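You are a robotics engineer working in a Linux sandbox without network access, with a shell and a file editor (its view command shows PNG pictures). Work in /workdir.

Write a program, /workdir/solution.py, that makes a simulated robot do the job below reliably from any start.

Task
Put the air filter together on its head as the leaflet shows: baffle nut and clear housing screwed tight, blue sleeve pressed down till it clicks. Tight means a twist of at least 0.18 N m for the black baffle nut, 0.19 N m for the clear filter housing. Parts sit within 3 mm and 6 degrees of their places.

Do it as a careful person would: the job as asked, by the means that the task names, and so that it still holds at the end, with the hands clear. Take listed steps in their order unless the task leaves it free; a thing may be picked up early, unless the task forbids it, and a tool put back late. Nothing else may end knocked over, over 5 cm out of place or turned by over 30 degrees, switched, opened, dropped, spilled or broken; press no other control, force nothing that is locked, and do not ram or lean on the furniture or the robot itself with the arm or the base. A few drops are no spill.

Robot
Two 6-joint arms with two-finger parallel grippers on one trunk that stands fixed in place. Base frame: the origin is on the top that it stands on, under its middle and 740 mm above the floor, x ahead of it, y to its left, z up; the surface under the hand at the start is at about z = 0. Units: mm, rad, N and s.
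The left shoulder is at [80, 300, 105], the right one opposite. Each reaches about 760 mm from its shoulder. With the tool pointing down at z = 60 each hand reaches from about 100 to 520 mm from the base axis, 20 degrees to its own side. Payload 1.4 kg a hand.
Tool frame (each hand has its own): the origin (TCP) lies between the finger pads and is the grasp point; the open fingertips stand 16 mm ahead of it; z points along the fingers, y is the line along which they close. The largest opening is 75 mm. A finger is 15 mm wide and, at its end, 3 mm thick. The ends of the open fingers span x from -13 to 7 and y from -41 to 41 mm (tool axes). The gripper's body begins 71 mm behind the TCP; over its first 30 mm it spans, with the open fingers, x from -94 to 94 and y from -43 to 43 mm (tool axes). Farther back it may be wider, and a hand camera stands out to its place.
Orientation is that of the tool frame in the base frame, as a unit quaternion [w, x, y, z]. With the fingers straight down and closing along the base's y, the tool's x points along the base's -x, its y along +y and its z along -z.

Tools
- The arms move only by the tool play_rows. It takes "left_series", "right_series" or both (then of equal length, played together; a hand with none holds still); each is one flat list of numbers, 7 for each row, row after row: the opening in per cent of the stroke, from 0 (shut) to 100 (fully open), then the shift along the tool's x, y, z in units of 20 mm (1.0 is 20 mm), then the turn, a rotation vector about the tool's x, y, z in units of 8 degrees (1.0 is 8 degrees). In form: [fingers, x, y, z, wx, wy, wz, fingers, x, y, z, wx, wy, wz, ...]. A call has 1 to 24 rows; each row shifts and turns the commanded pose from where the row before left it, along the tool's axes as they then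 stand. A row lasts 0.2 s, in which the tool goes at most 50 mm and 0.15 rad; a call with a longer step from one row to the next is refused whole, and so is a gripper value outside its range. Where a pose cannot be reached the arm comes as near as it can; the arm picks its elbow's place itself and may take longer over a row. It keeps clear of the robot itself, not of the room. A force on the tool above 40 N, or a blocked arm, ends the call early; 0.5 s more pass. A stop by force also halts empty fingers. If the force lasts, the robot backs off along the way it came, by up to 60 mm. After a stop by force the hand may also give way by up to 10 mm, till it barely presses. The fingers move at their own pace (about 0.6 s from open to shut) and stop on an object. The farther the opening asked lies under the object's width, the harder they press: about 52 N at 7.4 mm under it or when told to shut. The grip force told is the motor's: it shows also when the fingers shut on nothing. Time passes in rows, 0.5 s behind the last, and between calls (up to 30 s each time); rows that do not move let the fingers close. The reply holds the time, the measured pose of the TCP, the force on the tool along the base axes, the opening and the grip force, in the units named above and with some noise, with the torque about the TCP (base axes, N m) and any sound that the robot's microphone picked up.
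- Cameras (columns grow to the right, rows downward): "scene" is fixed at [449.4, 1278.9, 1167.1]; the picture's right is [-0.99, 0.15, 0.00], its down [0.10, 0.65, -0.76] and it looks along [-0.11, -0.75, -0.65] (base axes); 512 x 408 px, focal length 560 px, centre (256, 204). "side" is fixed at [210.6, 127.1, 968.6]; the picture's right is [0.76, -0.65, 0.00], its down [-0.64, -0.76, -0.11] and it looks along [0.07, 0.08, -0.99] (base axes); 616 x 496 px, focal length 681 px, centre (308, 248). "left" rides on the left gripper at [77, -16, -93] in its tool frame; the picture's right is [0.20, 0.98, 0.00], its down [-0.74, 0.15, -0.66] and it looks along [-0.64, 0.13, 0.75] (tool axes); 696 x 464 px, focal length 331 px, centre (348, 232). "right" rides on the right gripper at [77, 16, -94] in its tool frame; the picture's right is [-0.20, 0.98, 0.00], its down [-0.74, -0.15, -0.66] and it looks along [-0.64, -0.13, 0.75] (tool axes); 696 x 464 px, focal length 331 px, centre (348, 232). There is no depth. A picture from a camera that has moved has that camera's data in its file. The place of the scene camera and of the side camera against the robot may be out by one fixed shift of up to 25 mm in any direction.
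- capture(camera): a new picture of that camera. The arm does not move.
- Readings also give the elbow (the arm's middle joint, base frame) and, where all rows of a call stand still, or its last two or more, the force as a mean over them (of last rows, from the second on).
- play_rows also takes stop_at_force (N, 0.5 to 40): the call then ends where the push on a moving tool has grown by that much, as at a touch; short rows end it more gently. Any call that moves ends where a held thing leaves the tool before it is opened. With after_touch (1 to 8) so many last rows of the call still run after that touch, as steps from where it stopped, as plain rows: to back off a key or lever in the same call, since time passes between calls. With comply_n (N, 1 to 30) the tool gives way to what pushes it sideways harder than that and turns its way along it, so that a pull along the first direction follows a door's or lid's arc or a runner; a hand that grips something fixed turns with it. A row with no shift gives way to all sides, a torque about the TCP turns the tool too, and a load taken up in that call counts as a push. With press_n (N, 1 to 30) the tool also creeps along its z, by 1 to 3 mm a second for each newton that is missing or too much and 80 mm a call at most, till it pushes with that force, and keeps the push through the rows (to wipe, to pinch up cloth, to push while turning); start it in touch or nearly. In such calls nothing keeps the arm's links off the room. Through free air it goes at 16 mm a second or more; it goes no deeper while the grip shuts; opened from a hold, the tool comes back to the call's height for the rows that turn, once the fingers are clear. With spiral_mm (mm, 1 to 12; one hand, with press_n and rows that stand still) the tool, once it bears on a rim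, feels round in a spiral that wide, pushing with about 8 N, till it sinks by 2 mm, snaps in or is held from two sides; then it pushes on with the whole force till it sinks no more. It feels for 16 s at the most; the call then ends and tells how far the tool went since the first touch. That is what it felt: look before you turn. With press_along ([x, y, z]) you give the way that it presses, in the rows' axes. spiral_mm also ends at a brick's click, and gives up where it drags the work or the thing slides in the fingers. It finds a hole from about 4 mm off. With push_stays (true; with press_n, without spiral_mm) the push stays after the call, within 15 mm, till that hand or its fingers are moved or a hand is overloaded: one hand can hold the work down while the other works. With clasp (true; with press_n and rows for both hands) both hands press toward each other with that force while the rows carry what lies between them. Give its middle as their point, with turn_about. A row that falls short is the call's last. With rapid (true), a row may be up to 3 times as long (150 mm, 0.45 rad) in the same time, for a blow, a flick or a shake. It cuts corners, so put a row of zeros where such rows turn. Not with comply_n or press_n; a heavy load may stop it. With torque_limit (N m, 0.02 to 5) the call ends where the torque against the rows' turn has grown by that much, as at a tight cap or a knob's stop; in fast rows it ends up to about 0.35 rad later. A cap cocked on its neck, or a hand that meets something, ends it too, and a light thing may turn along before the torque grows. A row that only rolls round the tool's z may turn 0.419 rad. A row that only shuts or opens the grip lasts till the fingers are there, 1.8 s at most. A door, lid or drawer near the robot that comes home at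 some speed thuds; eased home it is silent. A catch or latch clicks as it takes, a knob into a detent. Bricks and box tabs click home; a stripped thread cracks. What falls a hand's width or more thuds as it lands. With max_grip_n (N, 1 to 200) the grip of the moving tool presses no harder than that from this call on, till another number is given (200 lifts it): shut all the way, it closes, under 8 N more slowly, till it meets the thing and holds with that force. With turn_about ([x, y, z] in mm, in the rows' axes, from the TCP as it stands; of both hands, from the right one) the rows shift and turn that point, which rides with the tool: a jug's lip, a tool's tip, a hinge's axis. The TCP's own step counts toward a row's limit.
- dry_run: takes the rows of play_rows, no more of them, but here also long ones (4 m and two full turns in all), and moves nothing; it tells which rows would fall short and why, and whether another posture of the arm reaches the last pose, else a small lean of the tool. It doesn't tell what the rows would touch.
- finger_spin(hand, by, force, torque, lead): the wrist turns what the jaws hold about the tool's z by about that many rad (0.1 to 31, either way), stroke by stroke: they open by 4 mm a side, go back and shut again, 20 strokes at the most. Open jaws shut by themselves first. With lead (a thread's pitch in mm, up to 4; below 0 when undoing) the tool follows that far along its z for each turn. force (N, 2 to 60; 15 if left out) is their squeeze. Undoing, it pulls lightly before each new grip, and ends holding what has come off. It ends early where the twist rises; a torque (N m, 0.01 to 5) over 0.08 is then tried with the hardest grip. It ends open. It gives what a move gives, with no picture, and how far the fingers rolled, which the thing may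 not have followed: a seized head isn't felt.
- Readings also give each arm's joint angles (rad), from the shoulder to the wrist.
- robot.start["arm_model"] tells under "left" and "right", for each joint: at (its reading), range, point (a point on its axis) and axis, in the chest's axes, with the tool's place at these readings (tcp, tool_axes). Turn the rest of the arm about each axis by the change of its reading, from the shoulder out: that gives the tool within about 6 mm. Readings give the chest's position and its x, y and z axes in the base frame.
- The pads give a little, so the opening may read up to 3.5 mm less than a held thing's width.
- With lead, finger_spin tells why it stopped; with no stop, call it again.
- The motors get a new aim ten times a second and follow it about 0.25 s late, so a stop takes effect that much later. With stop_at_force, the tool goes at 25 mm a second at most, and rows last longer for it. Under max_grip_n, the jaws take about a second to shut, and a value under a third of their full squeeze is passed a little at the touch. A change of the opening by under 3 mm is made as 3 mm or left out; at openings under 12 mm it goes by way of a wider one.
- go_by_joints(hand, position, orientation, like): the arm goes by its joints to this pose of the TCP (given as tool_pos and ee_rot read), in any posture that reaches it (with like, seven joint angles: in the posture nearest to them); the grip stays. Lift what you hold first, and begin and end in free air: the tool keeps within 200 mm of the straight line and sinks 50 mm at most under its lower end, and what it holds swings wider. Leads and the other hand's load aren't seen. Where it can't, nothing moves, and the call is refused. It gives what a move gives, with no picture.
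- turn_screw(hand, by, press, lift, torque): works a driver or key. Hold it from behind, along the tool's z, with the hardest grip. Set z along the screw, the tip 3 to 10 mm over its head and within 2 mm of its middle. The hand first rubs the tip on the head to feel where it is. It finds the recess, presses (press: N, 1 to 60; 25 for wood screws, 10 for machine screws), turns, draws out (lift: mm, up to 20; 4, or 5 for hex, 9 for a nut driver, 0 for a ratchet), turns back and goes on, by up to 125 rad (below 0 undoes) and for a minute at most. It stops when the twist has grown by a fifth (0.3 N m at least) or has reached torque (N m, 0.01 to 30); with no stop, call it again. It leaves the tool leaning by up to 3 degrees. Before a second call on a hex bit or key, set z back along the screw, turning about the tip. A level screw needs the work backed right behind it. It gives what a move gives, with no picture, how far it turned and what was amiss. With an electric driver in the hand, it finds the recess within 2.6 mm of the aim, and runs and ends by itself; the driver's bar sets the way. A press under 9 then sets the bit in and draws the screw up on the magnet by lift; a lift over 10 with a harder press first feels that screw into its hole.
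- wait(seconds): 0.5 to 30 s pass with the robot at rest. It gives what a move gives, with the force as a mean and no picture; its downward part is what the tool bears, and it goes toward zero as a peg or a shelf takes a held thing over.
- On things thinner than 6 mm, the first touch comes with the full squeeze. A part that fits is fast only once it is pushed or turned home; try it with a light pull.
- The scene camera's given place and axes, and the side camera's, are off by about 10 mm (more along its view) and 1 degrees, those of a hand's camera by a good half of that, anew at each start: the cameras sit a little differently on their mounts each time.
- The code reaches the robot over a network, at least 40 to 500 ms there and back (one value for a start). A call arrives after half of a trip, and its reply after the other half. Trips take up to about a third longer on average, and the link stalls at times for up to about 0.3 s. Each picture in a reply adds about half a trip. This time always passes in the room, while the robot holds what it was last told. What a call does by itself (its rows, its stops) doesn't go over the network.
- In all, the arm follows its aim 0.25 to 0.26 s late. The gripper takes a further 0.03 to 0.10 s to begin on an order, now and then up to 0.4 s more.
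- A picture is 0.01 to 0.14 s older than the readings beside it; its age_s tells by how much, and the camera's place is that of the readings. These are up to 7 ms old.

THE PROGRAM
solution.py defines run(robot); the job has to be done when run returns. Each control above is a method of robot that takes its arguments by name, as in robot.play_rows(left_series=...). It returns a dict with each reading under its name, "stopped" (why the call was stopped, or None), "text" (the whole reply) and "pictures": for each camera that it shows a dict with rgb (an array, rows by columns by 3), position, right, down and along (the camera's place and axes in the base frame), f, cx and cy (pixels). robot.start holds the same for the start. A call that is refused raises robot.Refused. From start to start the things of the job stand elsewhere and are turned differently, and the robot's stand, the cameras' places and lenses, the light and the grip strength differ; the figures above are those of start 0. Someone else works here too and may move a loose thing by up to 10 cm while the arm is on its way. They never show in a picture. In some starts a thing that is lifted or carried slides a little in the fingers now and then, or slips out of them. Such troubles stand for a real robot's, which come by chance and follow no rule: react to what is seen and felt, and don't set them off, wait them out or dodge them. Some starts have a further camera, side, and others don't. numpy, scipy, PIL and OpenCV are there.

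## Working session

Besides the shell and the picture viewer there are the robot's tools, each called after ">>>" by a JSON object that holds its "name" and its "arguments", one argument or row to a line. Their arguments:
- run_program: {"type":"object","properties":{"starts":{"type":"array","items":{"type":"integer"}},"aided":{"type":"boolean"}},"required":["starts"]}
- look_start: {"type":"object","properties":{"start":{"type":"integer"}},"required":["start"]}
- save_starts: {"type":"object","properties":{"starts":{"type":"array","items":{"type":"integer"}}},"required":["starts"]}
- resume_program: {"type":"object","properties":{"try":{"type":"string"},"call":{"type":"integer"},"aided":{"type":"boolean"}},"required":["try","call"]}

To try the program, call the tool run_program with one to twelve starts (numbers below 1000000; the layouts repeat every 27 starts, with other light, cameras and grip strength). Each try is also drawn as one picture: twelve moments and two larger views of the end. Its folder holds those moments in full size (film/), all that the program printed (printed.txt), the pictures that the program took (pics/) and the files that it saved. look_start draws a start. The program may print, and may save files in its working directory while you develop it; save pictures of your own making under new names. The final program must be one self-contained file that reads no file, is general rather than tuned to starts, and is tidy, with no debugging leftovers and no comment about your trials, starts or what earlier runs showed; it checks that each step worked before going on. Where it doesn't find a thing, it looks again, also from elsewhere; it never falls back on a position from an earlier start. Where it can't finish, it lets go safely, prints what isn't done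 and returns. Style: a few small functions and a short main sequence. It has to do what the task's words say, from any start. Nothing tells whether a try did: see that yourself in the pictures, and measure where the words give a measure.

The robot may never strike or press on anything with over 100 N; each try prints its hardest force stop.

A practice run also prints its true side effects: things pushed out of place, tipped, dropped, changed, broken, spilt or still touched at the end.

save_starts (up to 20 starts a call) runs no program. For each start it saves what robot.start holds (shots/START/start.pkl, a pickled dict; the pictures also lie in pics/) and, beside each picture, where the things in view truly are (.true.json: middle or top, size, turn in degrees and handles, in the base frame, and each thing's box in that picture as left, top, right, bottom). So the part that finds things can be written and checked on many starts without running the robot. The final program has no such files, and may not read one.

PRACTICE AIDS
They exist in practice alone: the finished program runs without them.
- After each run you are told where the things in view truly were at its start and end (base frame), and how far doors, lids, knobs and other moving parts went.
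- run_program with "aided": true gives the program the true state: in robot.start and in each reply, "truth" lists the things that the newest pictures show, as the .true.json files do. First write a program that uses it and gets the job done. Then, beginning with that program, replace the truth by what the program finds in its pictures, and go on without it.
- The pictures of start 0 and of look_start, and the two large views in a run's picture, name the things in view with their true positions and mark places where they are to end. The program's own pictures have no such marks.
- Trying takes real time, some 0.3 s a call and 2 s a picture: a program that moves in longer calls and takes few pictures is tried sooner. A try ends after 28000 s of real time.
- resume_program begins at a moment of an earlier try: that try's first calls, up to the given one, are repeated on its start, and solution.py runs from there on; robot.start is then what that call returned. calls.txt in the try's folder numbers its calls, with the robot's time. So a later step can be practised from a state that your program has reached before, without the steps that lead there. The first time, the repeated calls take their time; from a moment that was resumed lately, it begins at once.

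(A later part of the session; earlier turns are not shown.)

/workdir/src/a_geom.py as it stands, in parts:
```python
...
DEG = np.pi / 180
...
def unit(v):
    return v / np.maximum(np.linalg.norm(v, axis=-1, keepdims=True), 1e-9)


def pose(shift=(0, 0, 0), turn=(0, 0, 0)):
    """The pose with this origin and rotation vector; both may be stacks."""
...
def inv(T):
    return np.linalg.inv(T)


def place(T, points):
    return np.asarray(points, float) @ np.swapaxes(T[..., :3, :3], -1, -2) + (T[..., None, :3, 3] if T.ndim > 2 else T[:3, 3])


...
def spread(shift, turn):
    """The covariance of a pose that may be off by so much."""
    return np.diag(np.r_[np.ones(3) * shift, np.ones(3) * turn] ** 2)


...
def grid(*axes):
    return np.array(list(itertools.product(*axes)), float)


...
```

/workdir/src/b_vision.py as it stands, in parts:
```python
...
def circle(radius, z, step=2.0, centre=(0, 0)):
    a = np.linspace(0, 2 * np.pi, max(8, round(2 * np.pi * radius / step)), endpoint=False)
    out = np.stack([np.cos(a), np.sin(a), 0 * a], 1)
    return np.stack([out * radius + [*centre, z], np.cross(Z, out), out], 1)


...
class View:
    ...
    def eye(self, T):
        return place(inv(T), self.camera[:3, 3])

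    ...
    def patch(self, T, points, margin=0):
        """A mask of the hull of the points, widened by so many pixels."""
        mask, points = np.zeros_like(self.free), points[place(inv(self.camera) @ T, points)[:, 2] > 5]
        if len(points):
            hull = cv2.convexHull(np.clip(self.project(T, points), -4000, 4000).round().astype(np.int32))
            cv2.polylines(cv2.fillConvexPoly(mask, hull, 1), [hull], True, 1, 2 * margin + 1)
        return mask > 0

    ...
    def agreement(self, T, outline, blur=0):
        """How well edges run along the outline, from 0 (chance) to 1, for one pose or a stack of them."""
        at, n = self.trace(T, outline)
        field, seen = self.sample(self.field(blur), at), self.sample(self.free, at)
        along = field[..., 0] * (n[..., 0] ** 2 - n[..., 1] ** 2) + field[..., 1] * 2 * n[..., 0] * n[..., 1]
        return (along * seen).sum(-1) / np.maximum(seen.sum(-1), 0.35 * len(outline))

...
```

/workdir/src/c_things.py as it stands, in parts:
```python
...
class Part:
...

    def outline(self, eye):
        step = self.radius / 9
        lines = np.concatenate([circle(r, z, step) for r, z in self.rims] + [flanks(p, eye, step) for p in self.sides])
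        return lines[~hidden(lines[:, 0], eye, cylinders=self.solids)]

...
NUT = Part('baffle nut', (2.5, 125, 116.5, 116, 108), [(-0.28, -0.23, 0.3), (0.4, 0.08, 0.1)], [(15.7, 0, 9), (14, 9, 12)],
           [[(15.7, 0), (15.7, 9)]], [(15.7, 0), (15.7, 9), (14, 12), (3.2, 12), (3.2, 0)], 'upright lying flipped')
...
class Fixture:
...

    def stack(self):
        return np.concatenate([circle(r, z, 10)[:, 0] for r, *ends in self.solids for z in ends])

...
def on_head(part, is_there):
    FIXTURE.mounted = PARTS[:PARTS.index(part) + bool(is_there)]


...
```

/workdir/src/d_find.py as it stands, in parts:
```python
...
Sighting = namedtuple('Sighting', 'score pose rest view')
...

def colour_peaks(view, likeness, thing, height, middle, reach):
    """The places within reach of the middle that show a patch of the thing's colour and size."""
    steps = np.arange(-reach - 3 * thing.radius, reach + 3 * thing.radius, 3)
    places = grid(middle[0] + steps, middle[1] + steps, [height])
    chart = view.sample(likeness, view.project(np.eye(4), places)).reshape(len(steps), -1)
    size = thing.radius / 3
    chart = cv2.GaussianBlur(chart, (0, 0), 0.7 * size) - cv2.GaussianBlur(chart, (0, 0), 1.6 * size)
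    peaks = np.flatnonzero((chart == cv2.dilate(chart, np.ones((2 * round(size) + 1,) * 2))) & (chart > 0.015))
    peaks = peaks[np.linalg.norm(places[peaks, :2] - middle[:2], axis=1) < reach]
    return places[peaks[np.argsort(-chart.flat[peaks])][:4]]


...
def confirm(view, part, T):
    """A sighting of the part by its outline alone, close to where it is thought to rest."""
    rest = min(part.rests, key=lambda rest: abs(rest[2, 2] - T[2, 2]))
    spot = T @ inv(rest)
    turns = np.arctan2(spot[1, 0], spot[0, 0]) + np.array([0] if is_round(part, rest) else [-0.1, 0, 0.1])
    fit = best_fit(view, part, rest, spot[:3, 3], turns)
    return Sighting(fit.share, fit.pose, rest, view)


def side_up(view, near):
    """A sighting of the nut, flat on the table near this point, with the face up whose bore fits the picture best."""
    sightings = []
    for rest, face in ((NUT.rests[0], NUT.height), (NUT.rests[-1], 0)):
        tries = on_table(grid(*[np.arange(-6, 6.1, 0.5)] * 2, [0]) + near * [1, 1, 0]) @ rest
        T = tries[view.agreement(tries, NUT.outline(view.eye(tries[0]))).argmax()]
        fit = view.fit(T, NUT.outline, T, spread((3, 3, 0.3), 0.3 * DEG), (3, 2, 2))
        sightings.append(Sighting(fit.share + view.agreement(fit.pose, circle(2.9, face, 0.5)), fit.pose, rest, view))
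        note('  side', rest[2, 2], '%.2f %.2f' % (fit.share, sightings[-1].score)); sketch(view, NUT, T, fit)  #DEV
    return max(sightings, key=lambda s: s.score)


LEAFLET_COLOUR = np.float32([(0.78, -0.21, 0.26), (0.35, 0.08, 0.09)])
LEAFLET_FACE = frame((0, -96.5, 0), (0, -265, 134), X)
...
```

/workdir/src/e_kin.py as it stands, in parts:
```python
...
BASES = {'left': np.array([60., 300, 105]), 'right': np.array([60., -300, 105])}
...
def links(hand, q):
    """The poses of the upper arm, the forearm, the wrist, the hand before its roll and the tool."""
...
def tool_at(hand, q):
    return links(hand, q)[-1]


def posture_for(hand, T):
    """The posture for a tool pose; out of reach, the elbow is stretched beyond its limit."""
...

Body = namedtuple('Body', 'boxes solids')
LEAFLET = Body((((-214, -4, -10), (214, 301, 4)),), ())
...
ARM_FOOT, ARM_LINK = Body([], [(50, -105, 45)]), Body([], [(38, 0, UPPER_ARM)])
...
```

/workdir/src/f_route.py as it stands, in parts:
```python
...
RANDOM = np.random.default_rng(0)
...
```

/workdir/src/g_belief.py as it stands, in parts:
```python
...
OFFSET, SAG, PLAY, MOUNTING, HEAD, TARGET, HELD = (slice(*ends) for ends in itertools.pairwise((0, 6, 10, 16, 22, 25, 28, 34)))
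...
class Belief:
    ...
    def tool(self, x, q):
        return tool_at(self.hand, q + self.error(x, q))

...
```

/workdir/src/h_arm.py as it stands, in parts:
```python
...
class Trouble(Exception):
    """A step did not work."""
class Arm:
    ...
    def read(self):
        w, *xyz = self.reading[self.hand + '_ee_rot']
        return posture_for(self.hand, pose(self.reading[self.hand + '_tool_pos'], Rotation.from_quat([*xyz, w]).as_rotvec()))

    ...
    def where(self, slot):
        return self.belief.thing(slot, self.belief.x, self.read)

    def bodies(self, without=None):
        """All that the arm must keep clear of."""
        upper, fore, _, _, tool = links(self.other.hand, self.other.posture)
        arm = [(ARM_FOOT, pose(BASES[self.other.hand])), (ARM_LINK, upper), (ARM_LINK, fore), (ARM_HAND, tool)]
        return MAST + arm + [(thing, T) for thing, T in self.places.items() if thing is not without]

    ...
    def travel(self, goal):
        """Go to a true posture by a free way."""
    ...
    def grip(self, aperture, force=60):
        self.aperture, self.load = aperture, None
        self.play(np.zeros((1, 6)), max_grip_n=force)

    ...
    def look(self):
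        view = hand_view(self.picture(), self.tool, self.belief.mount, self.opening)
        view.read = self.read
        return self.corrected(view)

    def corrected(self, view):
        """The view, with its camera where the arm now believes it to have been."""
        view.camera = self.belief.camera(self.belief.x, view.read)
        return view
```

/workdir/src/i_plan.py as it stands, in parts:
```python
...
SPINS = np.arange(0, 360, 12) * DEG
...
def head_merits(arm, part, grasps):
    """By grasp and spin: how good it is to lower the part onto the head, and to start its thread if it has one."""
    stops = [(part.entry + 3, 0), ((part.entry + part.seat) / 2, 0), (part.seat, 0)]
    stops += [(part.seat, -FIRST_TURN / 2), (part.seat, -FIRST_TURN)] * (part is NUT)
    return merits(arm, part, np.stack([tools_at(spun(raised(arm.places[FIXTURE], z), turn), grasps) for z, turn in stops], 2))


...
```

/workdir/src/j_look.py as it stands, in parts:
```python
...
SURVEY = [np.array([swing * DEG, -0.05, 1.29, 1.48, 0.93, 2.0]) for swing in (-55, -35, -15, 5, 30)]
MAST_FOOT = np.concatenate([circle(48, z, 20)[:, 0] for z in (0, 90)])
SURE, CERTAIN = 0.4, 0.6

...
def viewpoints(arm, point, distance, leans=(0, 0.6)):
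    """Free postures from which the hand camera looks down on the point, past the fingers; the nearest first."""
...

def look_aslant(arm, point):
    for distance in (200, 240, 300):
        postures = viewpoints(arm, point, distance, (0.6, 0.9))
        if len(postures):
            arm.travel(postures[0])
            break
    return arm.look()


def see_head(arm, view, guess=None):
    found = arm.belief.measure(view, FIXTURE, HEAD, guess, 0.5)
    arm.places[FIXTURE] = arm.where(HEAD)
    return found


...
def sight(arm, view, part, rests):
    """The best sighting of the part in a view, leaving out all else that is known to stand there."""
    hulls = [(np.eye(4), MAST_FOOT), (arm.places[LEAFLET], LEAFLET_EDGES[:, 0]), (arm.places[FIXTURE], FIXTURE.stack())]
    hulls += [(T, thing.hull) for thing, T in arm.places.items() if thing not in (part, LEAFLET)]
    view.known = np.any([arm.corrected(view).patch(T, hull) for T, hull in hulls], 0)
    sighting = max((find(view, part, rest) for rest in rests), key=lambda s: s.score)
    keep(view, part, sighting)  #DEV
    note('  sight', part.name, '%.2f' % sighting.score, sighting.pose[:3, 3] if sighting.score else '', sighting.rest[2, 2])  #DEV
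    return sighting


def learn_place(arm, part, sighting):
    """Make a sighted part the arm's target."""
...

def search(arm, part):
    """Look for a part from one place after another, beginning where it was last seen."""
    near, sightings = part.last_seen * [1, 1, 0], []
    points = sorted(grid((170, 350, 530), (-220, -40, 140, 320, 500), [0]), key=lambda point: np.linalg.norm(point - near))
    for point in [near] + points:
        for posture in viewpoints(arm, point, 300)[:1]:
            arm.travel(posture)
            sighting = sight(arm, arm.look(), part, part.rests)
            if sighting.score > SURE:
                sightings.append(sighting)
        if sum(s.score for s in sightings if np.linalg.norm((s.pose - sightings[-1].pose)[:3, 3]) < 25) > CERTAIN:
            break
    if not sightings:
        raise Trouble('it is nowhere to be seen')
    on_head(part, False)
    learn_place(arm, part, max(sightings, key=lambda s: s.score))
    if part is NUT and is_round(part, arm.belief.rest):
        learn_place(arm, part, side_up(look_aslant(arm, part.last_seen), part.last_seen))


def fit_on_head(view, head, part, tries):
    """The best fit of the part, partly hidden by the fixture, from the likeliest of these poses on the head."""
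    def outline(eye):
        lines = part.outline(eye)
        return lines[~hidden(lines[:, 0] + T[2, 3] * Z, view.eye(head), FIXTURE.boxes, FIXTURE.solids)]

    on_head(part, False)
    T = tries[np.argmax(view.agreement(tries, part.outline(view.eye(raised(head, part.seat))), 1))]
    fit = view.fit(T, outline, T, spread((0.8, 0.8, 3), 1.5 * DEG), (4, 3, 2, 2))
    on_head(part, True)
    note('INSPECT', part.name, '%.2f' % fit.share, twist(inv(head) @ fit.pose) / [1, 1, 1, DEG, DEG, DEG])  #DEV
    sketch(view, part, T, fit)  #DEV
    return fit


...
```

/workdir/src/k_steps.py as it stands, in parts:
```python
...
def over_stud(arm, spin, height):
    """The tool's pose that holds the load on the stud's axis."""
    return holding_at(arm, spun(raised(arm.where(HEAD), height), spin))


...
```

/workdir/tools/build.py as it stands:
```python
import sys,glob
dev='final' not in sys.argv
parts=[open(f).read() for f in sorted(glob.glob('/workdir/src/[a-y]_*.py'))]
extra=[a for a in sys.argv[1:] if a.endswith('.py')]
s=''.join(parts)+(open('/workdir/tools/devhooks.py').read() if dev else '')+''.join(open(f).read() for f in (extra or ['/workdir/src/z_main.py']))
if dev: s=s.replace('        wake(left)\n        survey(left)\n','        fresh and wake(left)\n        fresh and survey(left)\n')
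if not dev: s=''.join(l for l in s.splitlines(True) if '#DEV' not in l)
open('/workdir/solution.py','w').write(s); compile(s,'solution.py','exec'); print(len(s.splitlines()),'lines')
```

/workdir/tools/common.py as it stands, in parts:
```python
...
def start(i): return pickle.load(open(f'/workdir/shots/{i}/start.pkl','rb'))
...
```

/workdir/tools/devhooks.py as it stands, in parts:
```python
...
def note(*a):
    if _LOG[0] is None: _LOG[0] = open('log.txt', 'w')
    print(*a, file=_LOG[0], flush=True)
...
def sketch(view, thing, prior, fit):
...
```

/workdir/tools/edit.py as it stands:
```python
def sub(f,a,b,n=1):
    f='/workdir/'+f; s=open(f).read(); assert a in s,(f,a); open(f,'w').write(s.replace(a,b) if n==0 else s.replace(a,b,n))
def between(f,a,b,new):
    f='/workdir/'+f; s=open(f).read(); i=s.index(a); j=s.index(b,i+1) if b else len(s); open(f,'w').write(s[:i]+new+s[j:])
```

```bash
cd /workdir; rm resume.txt; cat > /tmp/p1.py <<'EOF'
exec(open('/workdir/tools/edit.py').read())
between('src/d_find.py','def side_up','LEAFLET_COLOUR =','''def right_way_round(view, T):
    """A sighting of the nut that rests at about T, or there end for end: its bore tells, whose place the chamfer shifts."""
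    sightings = []
    for way in (T, T @ NUT.rests[-1]):
        tries = pose(grid(*[np.arange(-6, 6.1, 0.5)] * 2, [0])) @ way
        best = tries[view.agreement(tries, NUT.outline(view.eye(way))).argmax()]
        fit = view.fit(best, NUT.outline, best, spread(1, 0.3 * DEG if T[2, 2] else 3 * DEG), (3, 2, 2))
        bore = circle(2.9, NUT.height * (view.eye(way)[2] > 0), 0.5)
        sightings.append(Sighting(fit.share + view.agreement(fit.pose, bore), fit.pose, rest_of(NUT, way), view))
        note('  side', way[:3, 2], '%.2f %.2f' % (fit.share, sightings[-1].score)); sketch(view, NUT, best, fit)  #DEV
    return max(sightings, key=lambda s: s.score)


''')
sub('src/d_find.py','''    rest = min(part.rests, key=lambda rest: abs(rest[2, 2] - T[2, 2]))
''','''    rest = rest_of(part, T)
''')
sub('src/d_find.py','''def colour_peaks(''','''def rest_of(part, T):
    return min(part.rests, key=lambda rest: abs(rest[2, 2] - T[2, 2]))


def colour_peaks(''')
sub('src/e_kin.py','''Body = namedtuple''','''def pieces(body):
    """The corners of each of a body's boxes and the rims of each of its cylinders."""
    return [grid(*zip(*box)) for box in body.boxes] + [np.vstack([circle(r, z, 10)[:, 0] for z in ends]) for r, *ends in body.solids]


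Body = namedtuple''')
between('src/c_things.py','    def stack(self)','    def outline(self, eye):\n        lines = np.concatenate([self.edges','')
between('src/j_look.py','def look_aslant','def see_head(','''def look_aslant(arm, point, axis=Z):
    """Look at the point from nearby, at a slant to the vertical and to the axis."""
    for distance in (200, 240, 300):
        postures = viewpoints(arm, point, distance, (0.6, 0.9))
        eyes = (tool_at(arm.hand, postures) @ arm.belief.mount)[:, :3, 3]
        for posture in postures[np.abs(unit(eyes - point) @ axis) > 0.55][:1]:
            arm.travel(posture)
            return arm.look()
    return arm.look()


''')
between('src/j_look.py','    hulls = [(np.eye(4), MAST_FOOT)','    sighting = max((find','''    own = [(ARM_FOOT, pose(BASES[arm.hand])), (ARM_LINK, links(arm.hand, view.read)[0])]
    arm.corrected(view)
    view.known = np.any([view.patch(T, piece) for body, T in arm.bodies(part) + own for piece in pieces(body)], 0)
''')
sub('src/j_look.py','''MAST_FOOT = np.concatenate([circle(48, z, 20)[:, 0] for z in (0, 90)])
SURE, CERTAIN = 0.4, 0.6''','''HINT, SURE, CERTAIN = 0.15, 0.4, 0.7''')
between('src/j_look.py','def search(','def fit_on_head(','''def search(arm, part):
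    """Look for a part from one place after another, beginning where it was last seen and following up hints."""
    near, hints = part.last_seen * [1, 1, 0], []
    points = [near] + sorted(grid((170, 350, 530), (-220, -40, 140, 320, 500), [0]), key=lambda point: np.linalg.norm(point - near))
    while points and len(hints) < 40:
        postures = viewpoints(arm, points.pop(0), 300)
        if len(postures):
            arm.travel(postures[RANDOM.integers(len(postures) // 3 + 1)])
            sighting = sight(arm, arm.look(), part, part.rests)
            if sighting.score > HINT:
                middle = place(sighting.pose, part.height / 2 * Z) * [1, 1, 0]
                hints.append((middle, sighting))
                alike = [seen for there, seen in hints if np.linalg.norm(there - middle) < 25]
                if sum(seen.score for seen in alike) > CERTAIN:
                    return max(alike, key=lambda s: s.score)
                points[:0] = [middle] * (len(alike) < 3)
    raise Trouble('it is nowhere to be seen')


def locate(arm, part):
    """Find a part that is not where it was. The nut may have fallen either way round."""
    sighting = search(arm, part)
    on_head(part, False)
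    learn_place(arm, part, sighting)
    if part is NUT:
        learn_place(arm, part, right_way_round(look_aslant(arm, part.last_seen, sighting.pose[:3, 2]), arm.places[part]))


''')
sub('src/z_main.py','search(arm, part)','locate(arm, part)')
EOF
python3 /tmp/p1.py; grep -n "stack()\|MAST_FOOT\|CERTAIN" src/*.py; cat > /tmp/main_drop.py <<'EOF'
_dropped = set(); _insert = insert; _R = [None]
def insert(arm):
    part = arm.load
    if _R[0] is None: _R[0] = np.random.default_rng(int(abs(arm.robot.start['left_tool_pos'][0] * 1000 + arm.robot.start['right_tool_pos'][1] * 77)))
    if part not in _dropped and _R[0].random() < 1:
        _dropped.add(part)
        merit = head_merits(arm, part, (inv(arm.where(HELD)) @ arm.tool)[None])[0]
        if merit.max() > -np.inf:
            real = arm.robot
            class R:
                Refused = real.Refused
                def play_rows(s, **o):
                    rows = np.reshape(o['left_series'], (-1, 7)); k = _R[0].integers(0, max(1, len(rows) - 2))
                    rows = rows[:k + 3]; rows[k:, 0] = min(100, (2 * part.radius + 10) / 0.75); o['left_series'] = rows.ravel().tolist()
                    arm.load = None; arm.aperture = rows[-1, 0] * 0.75
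                    r = real.play_rows(**o); r['stopped'] = 'dropped'; return r
            arm.robot = R()
            try: arm.travel(posture_for(arm.hand, over_stud(arm, SPINS[merit.argmax()], part.entry + 3)))
            except Trouble: pass
            arm.robot = real; part.last_seen = arm.tool[:3, 3]; arm.grip(0, 45); note('DROPPED', part.name)
            raise Trouble('dropped on purpose')
    _insert(arm)
EOF
cat src/z_main.py >> /tmp/main_drop.py; python3 tools/build.py /tmp/main_drop.py
```

```text
src/j_look.py:6:HINT, SURE, CERTAIN = 0.15, 0.4, 0.7
src/j_look.py:127:                if sum(seen.score for seen in alike) > CERTAIN:
1587 lines
```

>>> {"name": "run_program", "arguments": {
  "starts": [282,283,284,285,286,287,288,289],
  "aided": true
}}

```text
start 282: the program ran to its end; ended at 327 s after 221 calls; force stops 0; side effects: none; picture: runs/030_start282/film.png
truly, at the start (base frame, mm): white swirl ring middle [427.0, 79.0, 5.0], turned 45.0 degrees; bronze filter element middle [187.0, -44.0, 16.0], turned 16.0 degrees; black baffle nut middle [457.0, 290.0, 6.0], turned -15.0 degrees; clear filter housing middle [318.0, 55.0, 23.0], turned 79.0 degrees; blue guard sleeve middle [271.0, 349.0, 31.0], turned 51.0 degrees; filter leaflet middle [532.0, -71.0, 133.0], turned -133.0 degrees
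truly, at the end (base frame, mm): white swirl ring middle [359.0, 158.0, 71.0], turned 28.0 degrees; bronze filter element middle [310.0, -142.0, 12.0], turned 116.0 degrees; black baffle nut middle [457.0, 290.0, 6.0], turned -15.0 degrees; clear filter housing middle [318.0, 55.0, 23.0], turned 79.0 degrees; blue guard sleeve middle [271.0, 349.0, 31.0], turned 51.0 degrees; filter leaflet middle [532.0, -71.0, 133.0], turned -133.0 degrees
swirl ring: dropped on purpose
filter element: dropped on purpose
filter element: it cannot be reached
filter element: it cannot be reached
filter element: it cannot be reached
filter element: it cannot be reached
filter element: it cannot be reached
filter element: it cannot be reached
filter element: it cannot be reached
filter element: it cannot be reached
filter element: it cannot be reached
filter element: it cannot be reached
filter element: it cannot be reached
filter element: it cannot be reached
filter element: it cannot be reached
filter element: it cannot be reached
Giving up, as the filter element could not be mounted. Not done: filter element, baffle nut, filter housing, guard sleeve

start 283: the program ran to its end; ended at 881 s after 455 calls; force stops 0; side effects: none; picture: runs/030_start283/film.png
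truly, at the start (base frame, mm): white swirl ring middle [504.0, 332.0, 5.0], turned 95.0 degrees; bronze filter element middle [415.0, 32.0, 16.0], turned 47.0 degrees; black baffle nut middle [205.0, 217.0, 6.0], turned 142.0 degrees; clear filter housing middle [130.0, -114.0, 23.0], turned -85.0 degrees; blue guard sleeve middle [168.0, 12.0, 31.0], turned -11.0 degrees; filter leaflet middle [540.0, -93.0, 133.0], turned -131.0 degrees; green pane middle [701.0, 536.0, 21.0], turned -135.0 degrees
truly, at the end (base frame, mm): white swirl ring middle [288.0, 87.0, 71.0], turned 75.0 degrees; bronze filter element middle [288.0, 87.0, 92.0], turned 69.0 degrees; black baffle nut middle [288.0, 87.0, 114.0], turned 21.0 degrees; clear filter housing middle [288.0, 87.0, 106.0], turned 43.0 degrees; blue guard sleeve middle [288.0, 87.0, 87.0], turned 129.0 degrees; filter leaflet middle [540.0, -93.0, 133.0], turned -131.0 degrees
swirl ring: dropped on purpose
filter element: dropped on purpose
baffle nut: dropped on purpose
filter housing: dropped on purpose
guard sleeve: dropped on purpose
guard sleeve: it is no longer in its place

start 284: the program ran to its end; ended at 447 s after 239 calls; force stops 0; side effects: none; picture: runs/030_start284/film.png
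truly, at the start (base frame, mm): white swirl ring middle [364.0, 19.0, 5.0], turned -35.0 degrees; bronze filter element middle [442.0, 55.0, 16.0], turned 155.0 degrees; black baffle nut middle [215.0, 200.0, 6.0], turned -55.0 degrees; clear filter housing middle [285.0, -49.0, 23.0], turned 116.0 degrees; blue guard sleeve middle [518.0, 225.0, 31.0], turned 136.0 degrees; filter leaflet middle [471.0, -154.0, 133.0], turned -129.0 degrees; green pane middle [737.0, 571.0, 21.0], turned -135.0 degrees
truly, at the end (base frame, mm): 
swirl ring: dropped on purpose
filter element: dropped on purpose
filter element: it cannot be reached
filter element: it cannot be reached
filter element: it cannot be reached
filter element: it cannot be reached
filter element: it is no longer in its place
filter element: it cannot be reached
filter element: it cannot be reached
filter element: it is no longer in its place
filter element: it cannot be reached
filter element: it cannot be reached
filter element: it is no longer in its place
filter element: it is no longer in its place
filter element: it cannot be reached
filter element: it cannot be reached
Giving up, as the filter element could not be mounted. Not done: filter element, baffle nut, filter housing, guard sleeve

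start 285: the program ran to its end; ended at 760 s after 459 calls; force stops 0; side effects: none; picture: runs/030_start285/film.png
truly, at the start (base frame, mm): white swirl ring middle [254.0, 362.0, 5.0], turned -96.0 degrees; bronze filter element middle [448.0, 362.0, 16.0], turned -130.0 degrees; black baffle nut middle [402.0, 283.0, 6.0], turned 66.0 degrees; clear filter housing middle [154.0, 76.0, 23.0], turned 128.0 degrees; blue guard sleeve middle [368.0, 429.0, 31.0], turned 152.0 degrees; filter leaflet middle [535.0, 28.0, 133.0], turned -127.0 degrees
truly, at the end (base frame, mm): white swirl ring middle [323.0, 193.0, 71.0], turned 2.0 degrees; bronze filter element middle [323.0, 193.0, 92.0], turned -27.0 degrees; black baffle nut middle [323.0, 193.0, 114.0], turned 151.0 degrees; clear filter housing middle [323.0, 193.0, 106.0], turned 131.0 degrees; blue guard sleeve middle [323.0, 193.0, 87.0], turned 130.0 degrees; filter leaflet middle [535.0, 28.0, 133.0], turned -127.0 degrees
swirl ring: it has been moved
swirl ring: it is no longer in its place
swirl ring: dropped on purpose
filter element: dropped on purpose
baffle nut: dropped on purpose
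filter housing: dropped on purpose
guard sleeve: dropped on purpose

start 286: the program ran to its end; ended at 779 s after 444 calls; force stops 0; side effects: none; picture: runs/030_start286/film.png
truly, at the start (base frame, mm): white swirl ring middle [400.0, 37.0, 5.0], turned 123.0 degrees; bronze filter element middle [126.0, 179.0, 16.0], turned 159.0 degrees; black baffle nut middle [503.0, 159.0, 6.0], turned 116.0 degrees; clear filter housing middle [343.0, 245.0, 23.0], turned -44.0 degrees; blue guard sleeve middle [404.0, 350.0, 31.0], turned -83.0 degrees; filter leaflet middle [546.0, -83.0, 133.0], turned -142.0 degrees
truly, at the end (base frame, mm): white swirl ring middle [358.0, 158.0, 71.0], turned 156.0 degrees; bronze filter element middle [359.0, 158.0, 92.0], turned -81.0 degrees; black baffle nut middle [359.0, 158.0, 114.0], turned -23.0 degrees; clear filter housing middle [359.0, 158.0, 106.0], turned -68.0 degrees; blue guard sleeve middle [359.0, 158.0, 87.0], turned -123.0 degrees; filter leaflet middle [546.0, -83.0, 133.0], turned -142.0 degrees
swirl ring: dropped on purpose
filter element: dropped on purpose
filter element: it stands elsewhere
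baffle nut: dropped on purpose
filter housing: dropped on purpose
guard sleeve: dropped on purpose

start 287: the program ran to its end; ended at 1150 s after 638 calls; force stops 0; side effects: none; picture: runs/030_start287/film.png
truly, at the start (base frame, mm): white swirl ring middle [430.0, 167.0, 5.0], turned -28.0 degrees; bronze filter element middle [285.0, 284.0, 16.0], turned 40.0 degrees; black baffle nut middle [417.0, 347.0, 6.0], turned 75.0 degrees; clear filter housing middle [101.0, 122.0, 23.0], turned 156.0 degrees; blue guard sleeve middle [404.0, 77.0, 31.0], turned -18.0 degrees; filter leaflet middle [532.0, -29.0, 133.0], turned -140.0 degrees; green pane middle [701.0, 536.0, 21.0], turned -135.0 degrees
truly, at the end (base frame, mm): white swirl ring middle [288.0, 87.0, 71.0], turned -75.0 degrees; bronze filter element middle [288.0, 87.0, 92.0], turned 17.0 degrees; black baffle nut middle [288.0, 87.0, 114.0], turned -43.0 degrees; clear filter housing middle [288.0, 87.0, 106.0], turned 147.0 degrees; blue guard sleeve middle [288.0, 87.0, 87.0], turned -131.0 degrees; filter leaflet middle [532.0, -29.0, 133.0], turned -140.0 degrees
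swirl ring: dropped on purpose
filter element: dropped on purpose
baffle nut: dropped on purpose
filter housing: dropped on purpose
guard sleeve: dropped on purpose
guard sleeve: the fingers missed it
guard sleeve: the fingers missed it
guard sleeve: the fingers missed it
guard sleeve: the fingers missed it
guard sleeve: the fingers missed it
guard sleeve: the fingers missed it
guard sleeve: it stands elsewhere
guard sleeve: the fingers missed it
guard sleeve: it stands elsewhere
guard sleeve: the fingers missed it
guard sleeve: it stands elsewhere
guard sleeve: the fingers missed it
guard sleeve: the fingers missed it
guard sleeve: the fingers missed it
guard sleeve: it stands elsewhere

start 288: the program ran to its end; ended at 115 s after 73 calls; force stops 0; side effects: wt swirl is still touched; picture: runs/030_start288/film.png
truly, at the start (base frame, mm): white swirl ring middle [351.0, 339.0, 5.0], turned 52.0 degrees; bronze filter element middle [156.0, 35.0, 16.0], turned -53.0 degrees; black baffle nut middle [529.0, 274.0, 6.0], turned 13.0 degrees; clear filter housing middle [234.0, 74.0, 23.0], turned -120.0 degrees; blue guard sleeve middle [197.0, 198.0, 31.0], turned -40.0 degrees; filter leaflet middle [548.0, -44.0, 133.0], turned -137.0 degrees
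truly, at the end (base frame, mm): white swirl ring middle [300.0, 428.0, 71.0], turned 50.0 degrees; bronze filter element middle [156.0, 35.0, 16.0], turned -53.0 degrees; black baffle nut middle [529.0, 274.0, 6.0], turned 13.0 degrees; clear filter housing middle [234.0, 74.0, 23.0], turned -120.0 degrees; blue guard sleeve middle [197.0, 198.0, 31.0], turned -40.0 degrees; filter leaflet middle [548.0, -44.0, 133.0], turned -137.0 degrees
swirl ring: dropped on purpose
swirl ring: it has been moved
swirl ring: it is no longer in its place
swirl ring: there is no place to set it down
swirl ring: there is no place to set it down
swirl ring: there is no place to set it down
swirl ring: there is no place to set it down
swirl ring: there is no place to set it down
swirl ring: there is no place to set it down
swirl ring: there is no place to set it down
swirl ring: there is no place to set it down
swirl ring: there is no place to set it down
swirl ring: there is no place to set it down
swirl ring: there is no place to set it down
swirl ring: there is no place to set it down
swirl ring: there is no place to set it down
swirl ring: there is no place to set it down
swirl ring: there is no place to set it down
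swirl ring: there is no place to set it down
swirl ring: there is no place to set it down
swirl ring: there is no place to set it down
swirl ring: there is no place to set it down
swirl ring: there is no place to set it down
swirl ring: there is no place to set it down
swirl ring: there is no place to set it down
swirl ring: there is no place to set it down
Giving up, as the swirl ring could not be mounted. Not done: swirl ring, filter element, baffle nut, filter housing, guard sleeve
The hand stays where it is: there is no place to set it down

start 289: the program ran to its end; ended at 1041 s after 643 calls; force stops 0; side effects: none; picture: runs/030_start289/film.png
truly, at the start (base frame, mm): white swirl ring middle [586.0, 350.0, 5.0], turned 128.0 degrees; bronze filter element middle [444.0, 259.0, 16.0], turned 9.0 degrees; black baffle nut middle [235.0, 167.0, 6.0], turned 160.0 degrees; clear filter housing middle [233.0, -99.0, 23.0], turned 45.0 degrees; blue guard sleeve middle [239.0, 48.0, 31.0], turned -25.0 degrees; filter leaflet middle [612.0, -28.0, 133.0], turned -131.0 degrees
truly, at the end (base frame, mm): white swirl ring middle [359.0, 158.0, 71.0], turned 95.0 degrees; bronze filter element middle [359.0, 157.0, 92.0], turned 119.0 degrees; black baffle nut middle [359.0, 158.0, 114.0], turned -5.0 degrees; clear filter housing middle [669.0, 616.0, 23.0], turned -122.0 degrees; blue guard sleeve middle [239.0, 48.0, 31.0], turned -25.0 degrees; filter leaflet middle [612.0, -28.0, 133.0], turned -131.0 degrees
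truly, parts that move: brown fittings box lid flap turns from 90 (shut) to 0 (open) degrees: 0 at the start, 0 to 0 on the way, 0 at the end; brown fittings box right lid wing turns from 90 (shut) to 0 (open) degrees: 0 at the start, 0 to 0 on the way, 0 at the end; brown fittings box lid turns from 90 (shut) to 0 (open) degrees: -0 at the start, -0 to -0 on the way, -0 at the end
swirl ring: dropped on purpose
filter element: dropped on purpose
baffle nut: dropped on purpose
filter housing: it slipped out of the fingers
filter housing: it slipped out of the fingers
filter housing: it is no longer in its place
filter housing: dropped on purpose
filter housing: it is nowhere to be seen
filter housing: it is nowhere to be seen
filter housing: the arm was stopped on its way
filter housing: the arm was stopped on its way
filter housing: it is nowhere to be seen
filter housing: it is nowhere to be seen
filter housing: it is nowhere to be seen
Giving up, as the filter housing could not be mounted. Not done: filter housing, guard sleeve
```

```bash
cd /workdir; for s in 282 284 288; do echo == $s; grep -A400 "DROPPED" runs/030_start$s/log.txt | grep "DROPPED\|TROUBLE\|PLAN\|   at \|DRAG\|confirm\|sight" | sed -E 's/ +/ /g' | cut -c1-110 | head -32; done; grep -h "side \[" runs/030*/log.txt; grep -h "NOW black" runs/030*/log.txt | awk '{print $NF}' | sort | uniq -c
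```

```text
== 282
DROPPED swirl ring
TROUBLE swirl ring dropped on purpose
 sight swirl ring 0.90 [410. 69.67 -5.6 ] 1.0
 at swirl ring [409.8 69.42 5. ]
PLAN swirl ring -3.6 tilt 15 
 confirm 0.91 [408.27 69.91 -1.51]
 at swirl ring [408.38 69.23 5. ]
PLAN filter element -2.5 tilt 15 
 confirm 0.87 [190.19 -48.07 3.19]
 at filter element [191.38 -45.5 16. ]
DROPPED filter element
TROUBLE filter element dropped on purpose
 sight filter element 0.02 [352.43 21.15 8.17] 0.0
 sight filter element 0.00 1.0
 sight filter element 0.00 1.0
 sight filter element 0.22 [ 301.18 -153.25 8.48] 0.0
 sight filter element 0.71 [ 299.36 -151.46 16.57] 0.0
 at filter element [ 314.04 -144.82 13. ]
PLAN filter element -inf tilt 0 
TROUBLE filter element it cannot be reached
 sight filter element 0.46 [ 303.37 -156.92 7.31] 0.0
 sight filter element 0.51 [ 302.79 -155.66 5.61] 0.0
 at filter element [ 312.07 -145.78 13. ]
PLAN filter element -inf tilt 0 
TROUBLE filter element it cannot be reached
 sight filter element 0.39 [ 299.9 -152.83 12.95] 0.0
 sight filter element 0.47 [ 295.16 -155.72 10.57] 0.0
 at filter element [ 312.21 -146.08 13. ]
PLAN filter element -inf tilt 0 
TROUBLE filter element it cannot be reached
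 sight filter element 0.68 [ 296.05 -155.08 11.01] 0.0
 sight filter element 0.57 [ 298.98 -154.2 12.43] 0.0
== 284
DROPPED swirl ring
TROUBLE swirl ring dropped on purpose
 sight swirl ring 0.07 [ 92.35 211.07 -1.66] 1.0
 sight swirl ring 0.07 [ 92.34 208.24 -0.41] 1.0
 sight swirl ring 0.80 [437.1 -3.03 -4.34] 1.0
 at swirl ring [438.68 -4.48 5. ]
PLAN swirl ring -4.4 tilt 22 
 confirm 0.82 [444.09 -4.11 -0.05]
 at swirl ring [443.3 -3.4 5. ]
PLAN filter element -2.5 tilt 15 
 confirm 0.88 [445.25 59.34 0.12]
 at filter element [444.55 60.32 16. ]
DROPPED filter element
TROUBLE filter element dropped on purpose
 sight filter element 0.01 [423.42 -34.33 8.98] 0.0
 sight filter element 0.00 1.0
 sight filter element 0.02 [330.62 -17.15 -0.69] 1.0
 sight filter element 0.12 [420.93 -27.79 19.55] 0.0
 sight filter element 0.00 1.0
 sight filter element 0.11 [ 742.95 -105.35 12.63] 0.0
 sight filter element 0.01 [322.8 -34.61 12.41] 0.0
 sight filter element 0.38 [455.39 -34.93 24.04] 0.0
 sight filter element 0.62 [423.81 -27.28 19.05] 0.0
 at filter element [441.06 -29.61 13. ]
PLAN filter element -inf tilt 0 
TROUBLE filter element it cannot be reached
 sight filter element 0.58 [421.44 -27.87 20.79] 0.0
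 sight filter element 0.58 [429.59 -30.41 -1.79] 1.0
 at filter element [438.41 -27.55 13. ]
PLAN filter element -inf tilt 0 
TROUBLE filter element it cannot be reached
 sight filter element 0.54 [454.33 -33.31 14.83] 0.0
== 288
DROPPED swirl ring
TROUBLE swirl ring dropped on purpose
 sight swirl ring 0.81 [339.59 333.92 -4.08] 1.0
 at swirl ring [338.79 334.15 5. ]
PLAN swirl ring -3.6 tilt 15 
 confirm 0.79 [337.4 335.14 -2.66]
 at swirl ring [336.68 335.21 5. ]
TROUBLE swirl ring it has been moved
PLAN swirl ring -3.5 tilt 15 
 confirm 0.09 [344.3 332.31 2.03]
TROUBLE swirl ring it is no longer in its place
 sight swirl ring 0.86 [339. 395.5 -2.01] 1.0
 at swirl ring [338.48 395.39 5. ]
PLAN swirl ring -3.8 tilt 37 
 confirm 0.92 [342.23 392.9 -3.34]
 at swirl ring [338.76 395.27 5. ]
TROUBLE swirl ring there is no place to set it down
TROUBLE swirl ring there is no place to set it down
TROUBLE swirl ring there is no place to set it down
TROUBLE swirl ring there is no place to set it down
TROUBLE swirl ring there is no place to set it down
TROUBLE swirl ring there is no place to set it down
TROUBLE swirl ring there is no place to set it down
TROUBLE swirl ring there is no place to set it down
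TROUBLE swirl ring there is no place to set it down
TROUBLE swirl ring there is no place to set it down
TROUBLE swirl ring there is no place to set it down
TROUBLE swirl ring there is no place to set it down
TROUBLE swirl ring there is no place to set it down
TROUBLE swirl ring there is no place to set it down
TROUBLE swirl ring there is no place to set it down
TROUBLE swirl ring there is no place to set it down
  side [0. 0. 1.] 0.82 1.79
  side [ 0.  0. -1.] 0.77 1.47
  side [0. 0. 1.] 0.76 1.73
  side [ 0.  0. -1.] 0.84 1.48
  side [0. 0. 1.] 0.85 1.81
  side [ 0.  0. -1.] 0.84 1.49
  side [0. 0. 1.] 0.91 1.86
  side [ 0.  0. -1.] 0.85 1.46
  side [0. 0. 1.] 0.78 1.74
  side [ 0.  0. -1.] 0.85 1.35
     39 0
```

View /workdir/runs/030_start284/film.png

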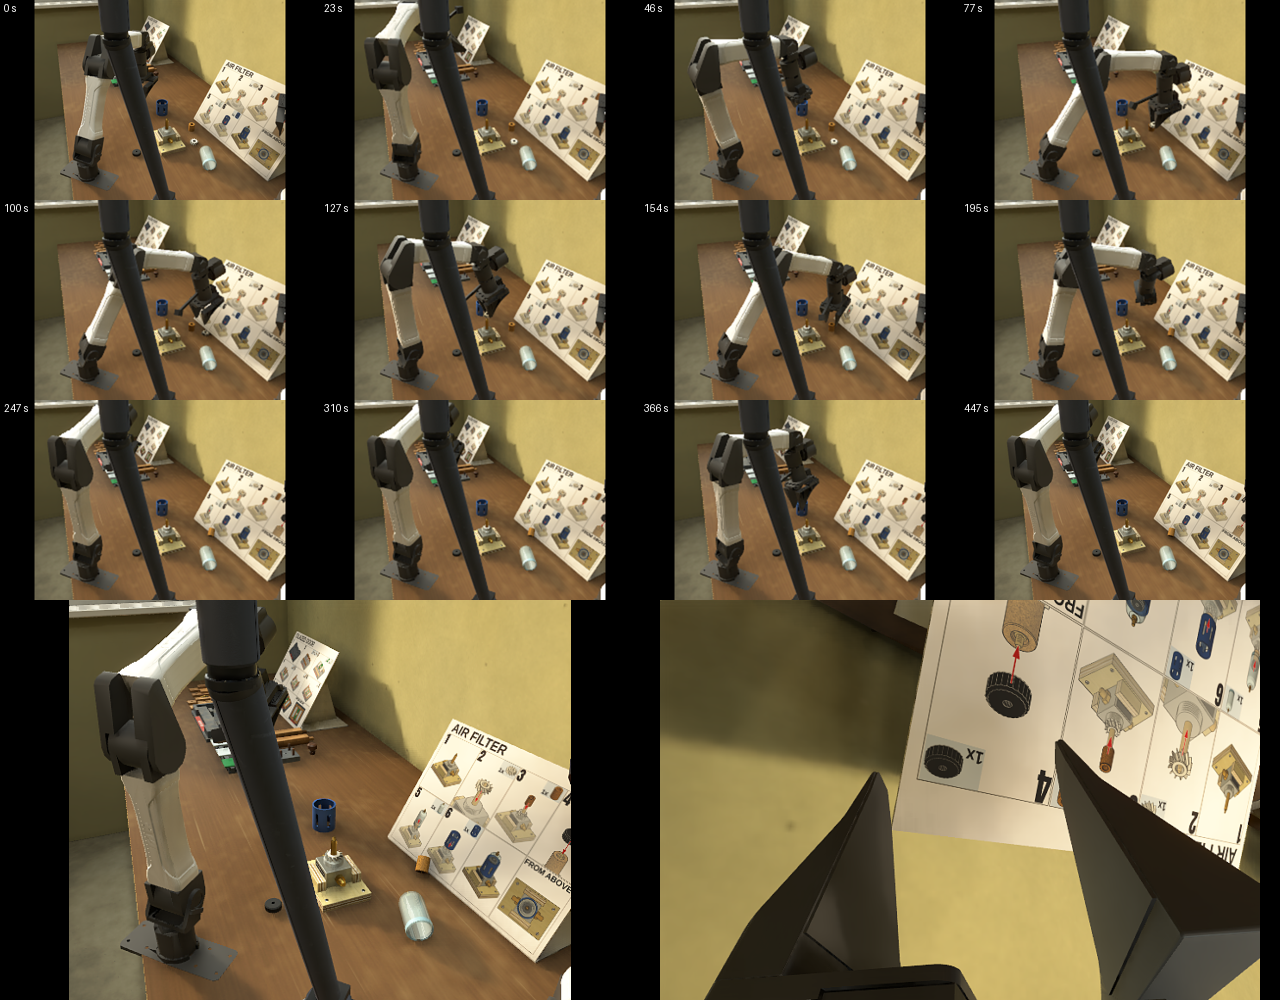

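```bash
cd /workdir; grep -B3 "arm was stopped" runs/030_start289/log.txt | cut -c1-260; grep -B4 -A1 "slipped" runs/030_start289/log.txt | cut -c1-200; echo; grep -A40 "confirm 0.92" runs/030_start288/log.txt | sed -E 's/ +/ /g' | cut -c1-150 | head -26; echo; grep -A400 "DROPPED guard" runs/030_start287/log.txt | grep "DROPPED\|TROUBLE\|PLAN\|   at \|DRAG\|confirm\|sight\|max_grip_n=45" | sed -E 's/ +/ /g' | cut -c1-130 | head -32
```

```text
travel left [1.24 0.49 1.15 1.2  1.17 0.79] 4 short 0
#477 t=783 l play_r24  [  11.1 -245.9   60.7]  F -0.8 -7.3 1.5 M 0.02 -0.01 -0.04 op 0.3 0.1  {'left hand out of reach, approached as far as the arm can': "row 1 (row 1: the arm would meet the robot's body; short by 16.0 mm and 0.105 rad)"}
#478 t=784 l play_r2  [   3.9 -254.8   36.5]  F 0.6 0.9 1.6 M -0.02 0.02 0.01 op 0.3 0.0 stopped in row 2 (left hand): the arm was blocked (forearm on the robot's body); the commanded pose is now the {'left hand out of reach, approached as far as the arm can':
TROUBLE filter housing the arm was stopped on its way
--
travel left [1.2  0.57 0.95 1.31 1.33 1.16] 4 short 0
#483 t=788 l play_r24  [   8.3 -251.3   36.7]  F -2.5 -6.6 0.6 M 0.0 0.02 -0.04 op 0.3 0.0  {'left hand out of reach, approached as far as the arm can': "row 1 (row 1: the arm would meet the robot's body; short by 18.0 mm and 0.105 rad)", 'hardest press of bas
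#484 t=790 l play_r4  [   9.7 -243.7   47.2]  F -0.7 -4.7 2.0 M 0.03 0.0 0.07 op 0.3 0.1 stopped in row 4 (left hand): the arm was blocked (forearm on the robot's body); the commanded pose is now the {'left hand out of reach, approached as far as the arm can':
TROUBLE filter housing the arm was stopped on its way
  measure filter housing share 0.60 [-0.51 -0.06  0.12  0.09  0.62 -0.  ] chi 0
  measure filter housing share 0.61 [-0.55 -0.13  0.1  -0.02  0.62 -0.  ] chi 0
travel left [-0.34  0.4   1.5   1.15  1.35 -1.17] 4 short 0
#258 t=440 l play_r19  [444.1 354.3 142.9]  F -3.6 -1.3 -1.9 M 0.04 -0.06 0.03 op 0.0 3.2 stopped in row 17 (left hand): the held thing left the tool; the commanded pose is now the measured one {'hear
TROUBLE filter housing it slipped out of the fingers
travel left [ 0.19  0.14  1.42  1.4   1.16 -0.77] 2 short 0
--
#273 t=460 l play_r1  [560.9 283.6  28.9]  F -5.6 0.1 0.3 M -0.03 0.09 -0.04 op 65.0 0.0  
#274 t=461 l play_r1 max_grip_n=45 [562.7 283.4  29.9]  F 0.0 0.5 1.6 M 0.0 0.05 -0.04 op 45.9 41.4  
#275 t=462 l play_r1  [561.8 283.8  35.3]  F -0.2 0.9 -3.4 M 0.0 -0.09 -0.01 op 45.9 41.4  
#276 t=464 l play_r4  [504.6 297.2  92.8]  F -0.5 -1.0 -2.1 M -0.01 -0.07 -0.03 op 14.2 0.1 stopped in row 4 (left hand): the held thing left the tool; the commanded pose is now the measured one {'sto
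TROUBLE filter housing it slipped out of the fingers
travel left [ 0.11 -0.17  1.82  1.05  1.17  0.  ] 4 short 0

 confirm 0.92 [342.23 392.9 -3.34]
 measure swirl ring share 0.80 [-4.21 2.26 -0.78 -0.02 0.16 0.02] chi 0
 at swirl ring [338.76 395.27 5. ]
#62 t=105 l play_r4 [321.4 407.8 43. ] F -0.9 0.6 3.1 M -0.04 0.01 -0.09 op 50.9 0.1 
#63 t=106 l play_r1 [320.1 409.2 39.9] F 0.4 1.6 1.1 M -0.07 -0.03 -0.07 op 50.9 0.1 
 measure swirl ring share 0.60 [ 0.15 0.03 -0.17 0.01 0. -0.01] chi 0
#65 t=107 l play_r2 [330.3 402.5 25.2] F -0.8 0.9 1.2 M -0.05 0.04 -0.04 op 50.9 0.0 
 measure swirl ring share 0.62 [-0.86 -1.31 -0.11 -0.18 0.05 -0.02] chi 1
#67 t=109 l play_r1 [332.7 399.4 19.1] F -0.6 1.9 6.6 M 0.1 -0.13 0.0 op 50.9 0.1 
#68 t=110 l play_r1 [332.6 399.1 18.7] F -3.7 3.2 10.2 M 0.09 -0.11 0.08 op 50.9 0.0 
#69 t=110 l play_r1 [332.5 398.8 18.5] F -7.9 0.5 11.4 M 0.2 -0.22 0.13 op 50.6 0.0 
#70 t=112 l play_r1 max_grip_n=45 [334.4 400. 18.1] F -3.3 3.8 10.5 M -0.01 -0.05 0.06 op 32.6 41.5 
#71 t=113 l play_r1 [333.4 399.6 24.4] F -0.2 0.2 -3.0 M 0.05 -0.04 0.02 op 32.6 41.6 
#72 t=114 l play_r4 [291.6 427.6 84.7] F 1.0 -0.2 -2.9 M 0.08 0.04 0.05 op 32.6 41.6 
 measure swirl ring share 0.59 [-0.23 0.63 -0.08 0.07 -0.46 0.01] chi 1
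 measure swirl ring share 0.86 [ 2.11 -0. 14.03 0.86 8.17 -0.03] chi 10
 SLID [ 2.14 -0.01 13.83 0.01 0.14 -0. ]
TROUBLE swirl ring there is no place to set it down
TROUBLE swirl ring there is no place to set it down
TROUBLE swirl ring there is no place to set it down
TROUBLE swirl ring there is no place to set it down
TROUBLE swirl ring there is no place to set it down
TROUBLE swirl ring there is no place to set it down
TROUBLE swirl ring there is no place to set it down
TROUBLE swirl ring there is no place to set it down
TROUBLE swirl ring there is no place to set it down

DROPPED guard sleeve
TROUBLE guard sleeve dropped on purpose
#365 t=751 l play_r1 max_grip_n=45 [272.4 93.5 219.6] F 0.4 0.1 0.5 M 0.01 0.01 0.0 op 0.0 44.2 
TROUBLE guard sleeve the fingers missed it
 sight guard sleeve 0.00 1.0
 sight guard sleeve 0.00 1.0
 sight guard sleeve 0.09 [ 20.86 239.02 12.2 ] 0.0
 sight guard sleeve 0.00 1.0
 sight guard sleeve 0.06 [ 81.76 215.61 22.72] 0.0
 sight guard sleeve 0.00 [ 85.71 253.58 -3.63] 1.0
 sight guard sleeve 0.00 1.0
 sight guard sleeve 0.11 [ 622.93 -115.13 25.83] 0.0
 sight guard sleeve 0.00 1.0
 sight guard sleeve 0.86 [ 111.7 -186.16 34.54] 0.0
 at guard sleeve [ 86.01 -163.4 27.3 ]
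PLAN guard sleeve -3.9 tilt -55 
 confirm 0.91 [ 109.12 -186.43 33.44]
 at guard sleeve [ 84.57 -164.94 27.3 ]
#406 t=826 l play_r1 max_grip_n=45 [ 50.6 -141.6 57.1] F 0.7 -0.1 -0.2 M -0.03 0.01 -0.01 op 0.0 44.1 
TROUBLE guard sleeve the fingers missed it
PLAN guard sleeve -4.7 tilt -65 
 confirm 0.91 [ 115.57 -189.62 31.81]
 at guard sleeve [ 90.42 -171.07 27.3 ]
#423 t=847 l play_r1 max_grip_n=45 [ 58.1 -147.8 65.9] F 0.6 6.8 -1.7 M 0.01 0.0 0.0 op 0.0 44.6 
TROUBLE guard sleeve the fingers missed it
PLAN guard sleeve -5.2 tilt -65 
 confirm 0.90 [ 119.59 -185.08 31.54]
 at guard sleeve [ 93.51 -167.89 27.3 ]
#440 t=868 l play_r1 max_grip_n=45 [ 61.5 -150.3 65.6] F -2.0 -4.5 3.5 M 0.08 -0.03 -0.01 op 0.0 19.3 
TROUBLE guard sleeve the fingers missed it
PLAN guard sleeve -4.0 tilt -55 
 confirm 0.92 [ 126.23 -179.14 32.31]
```

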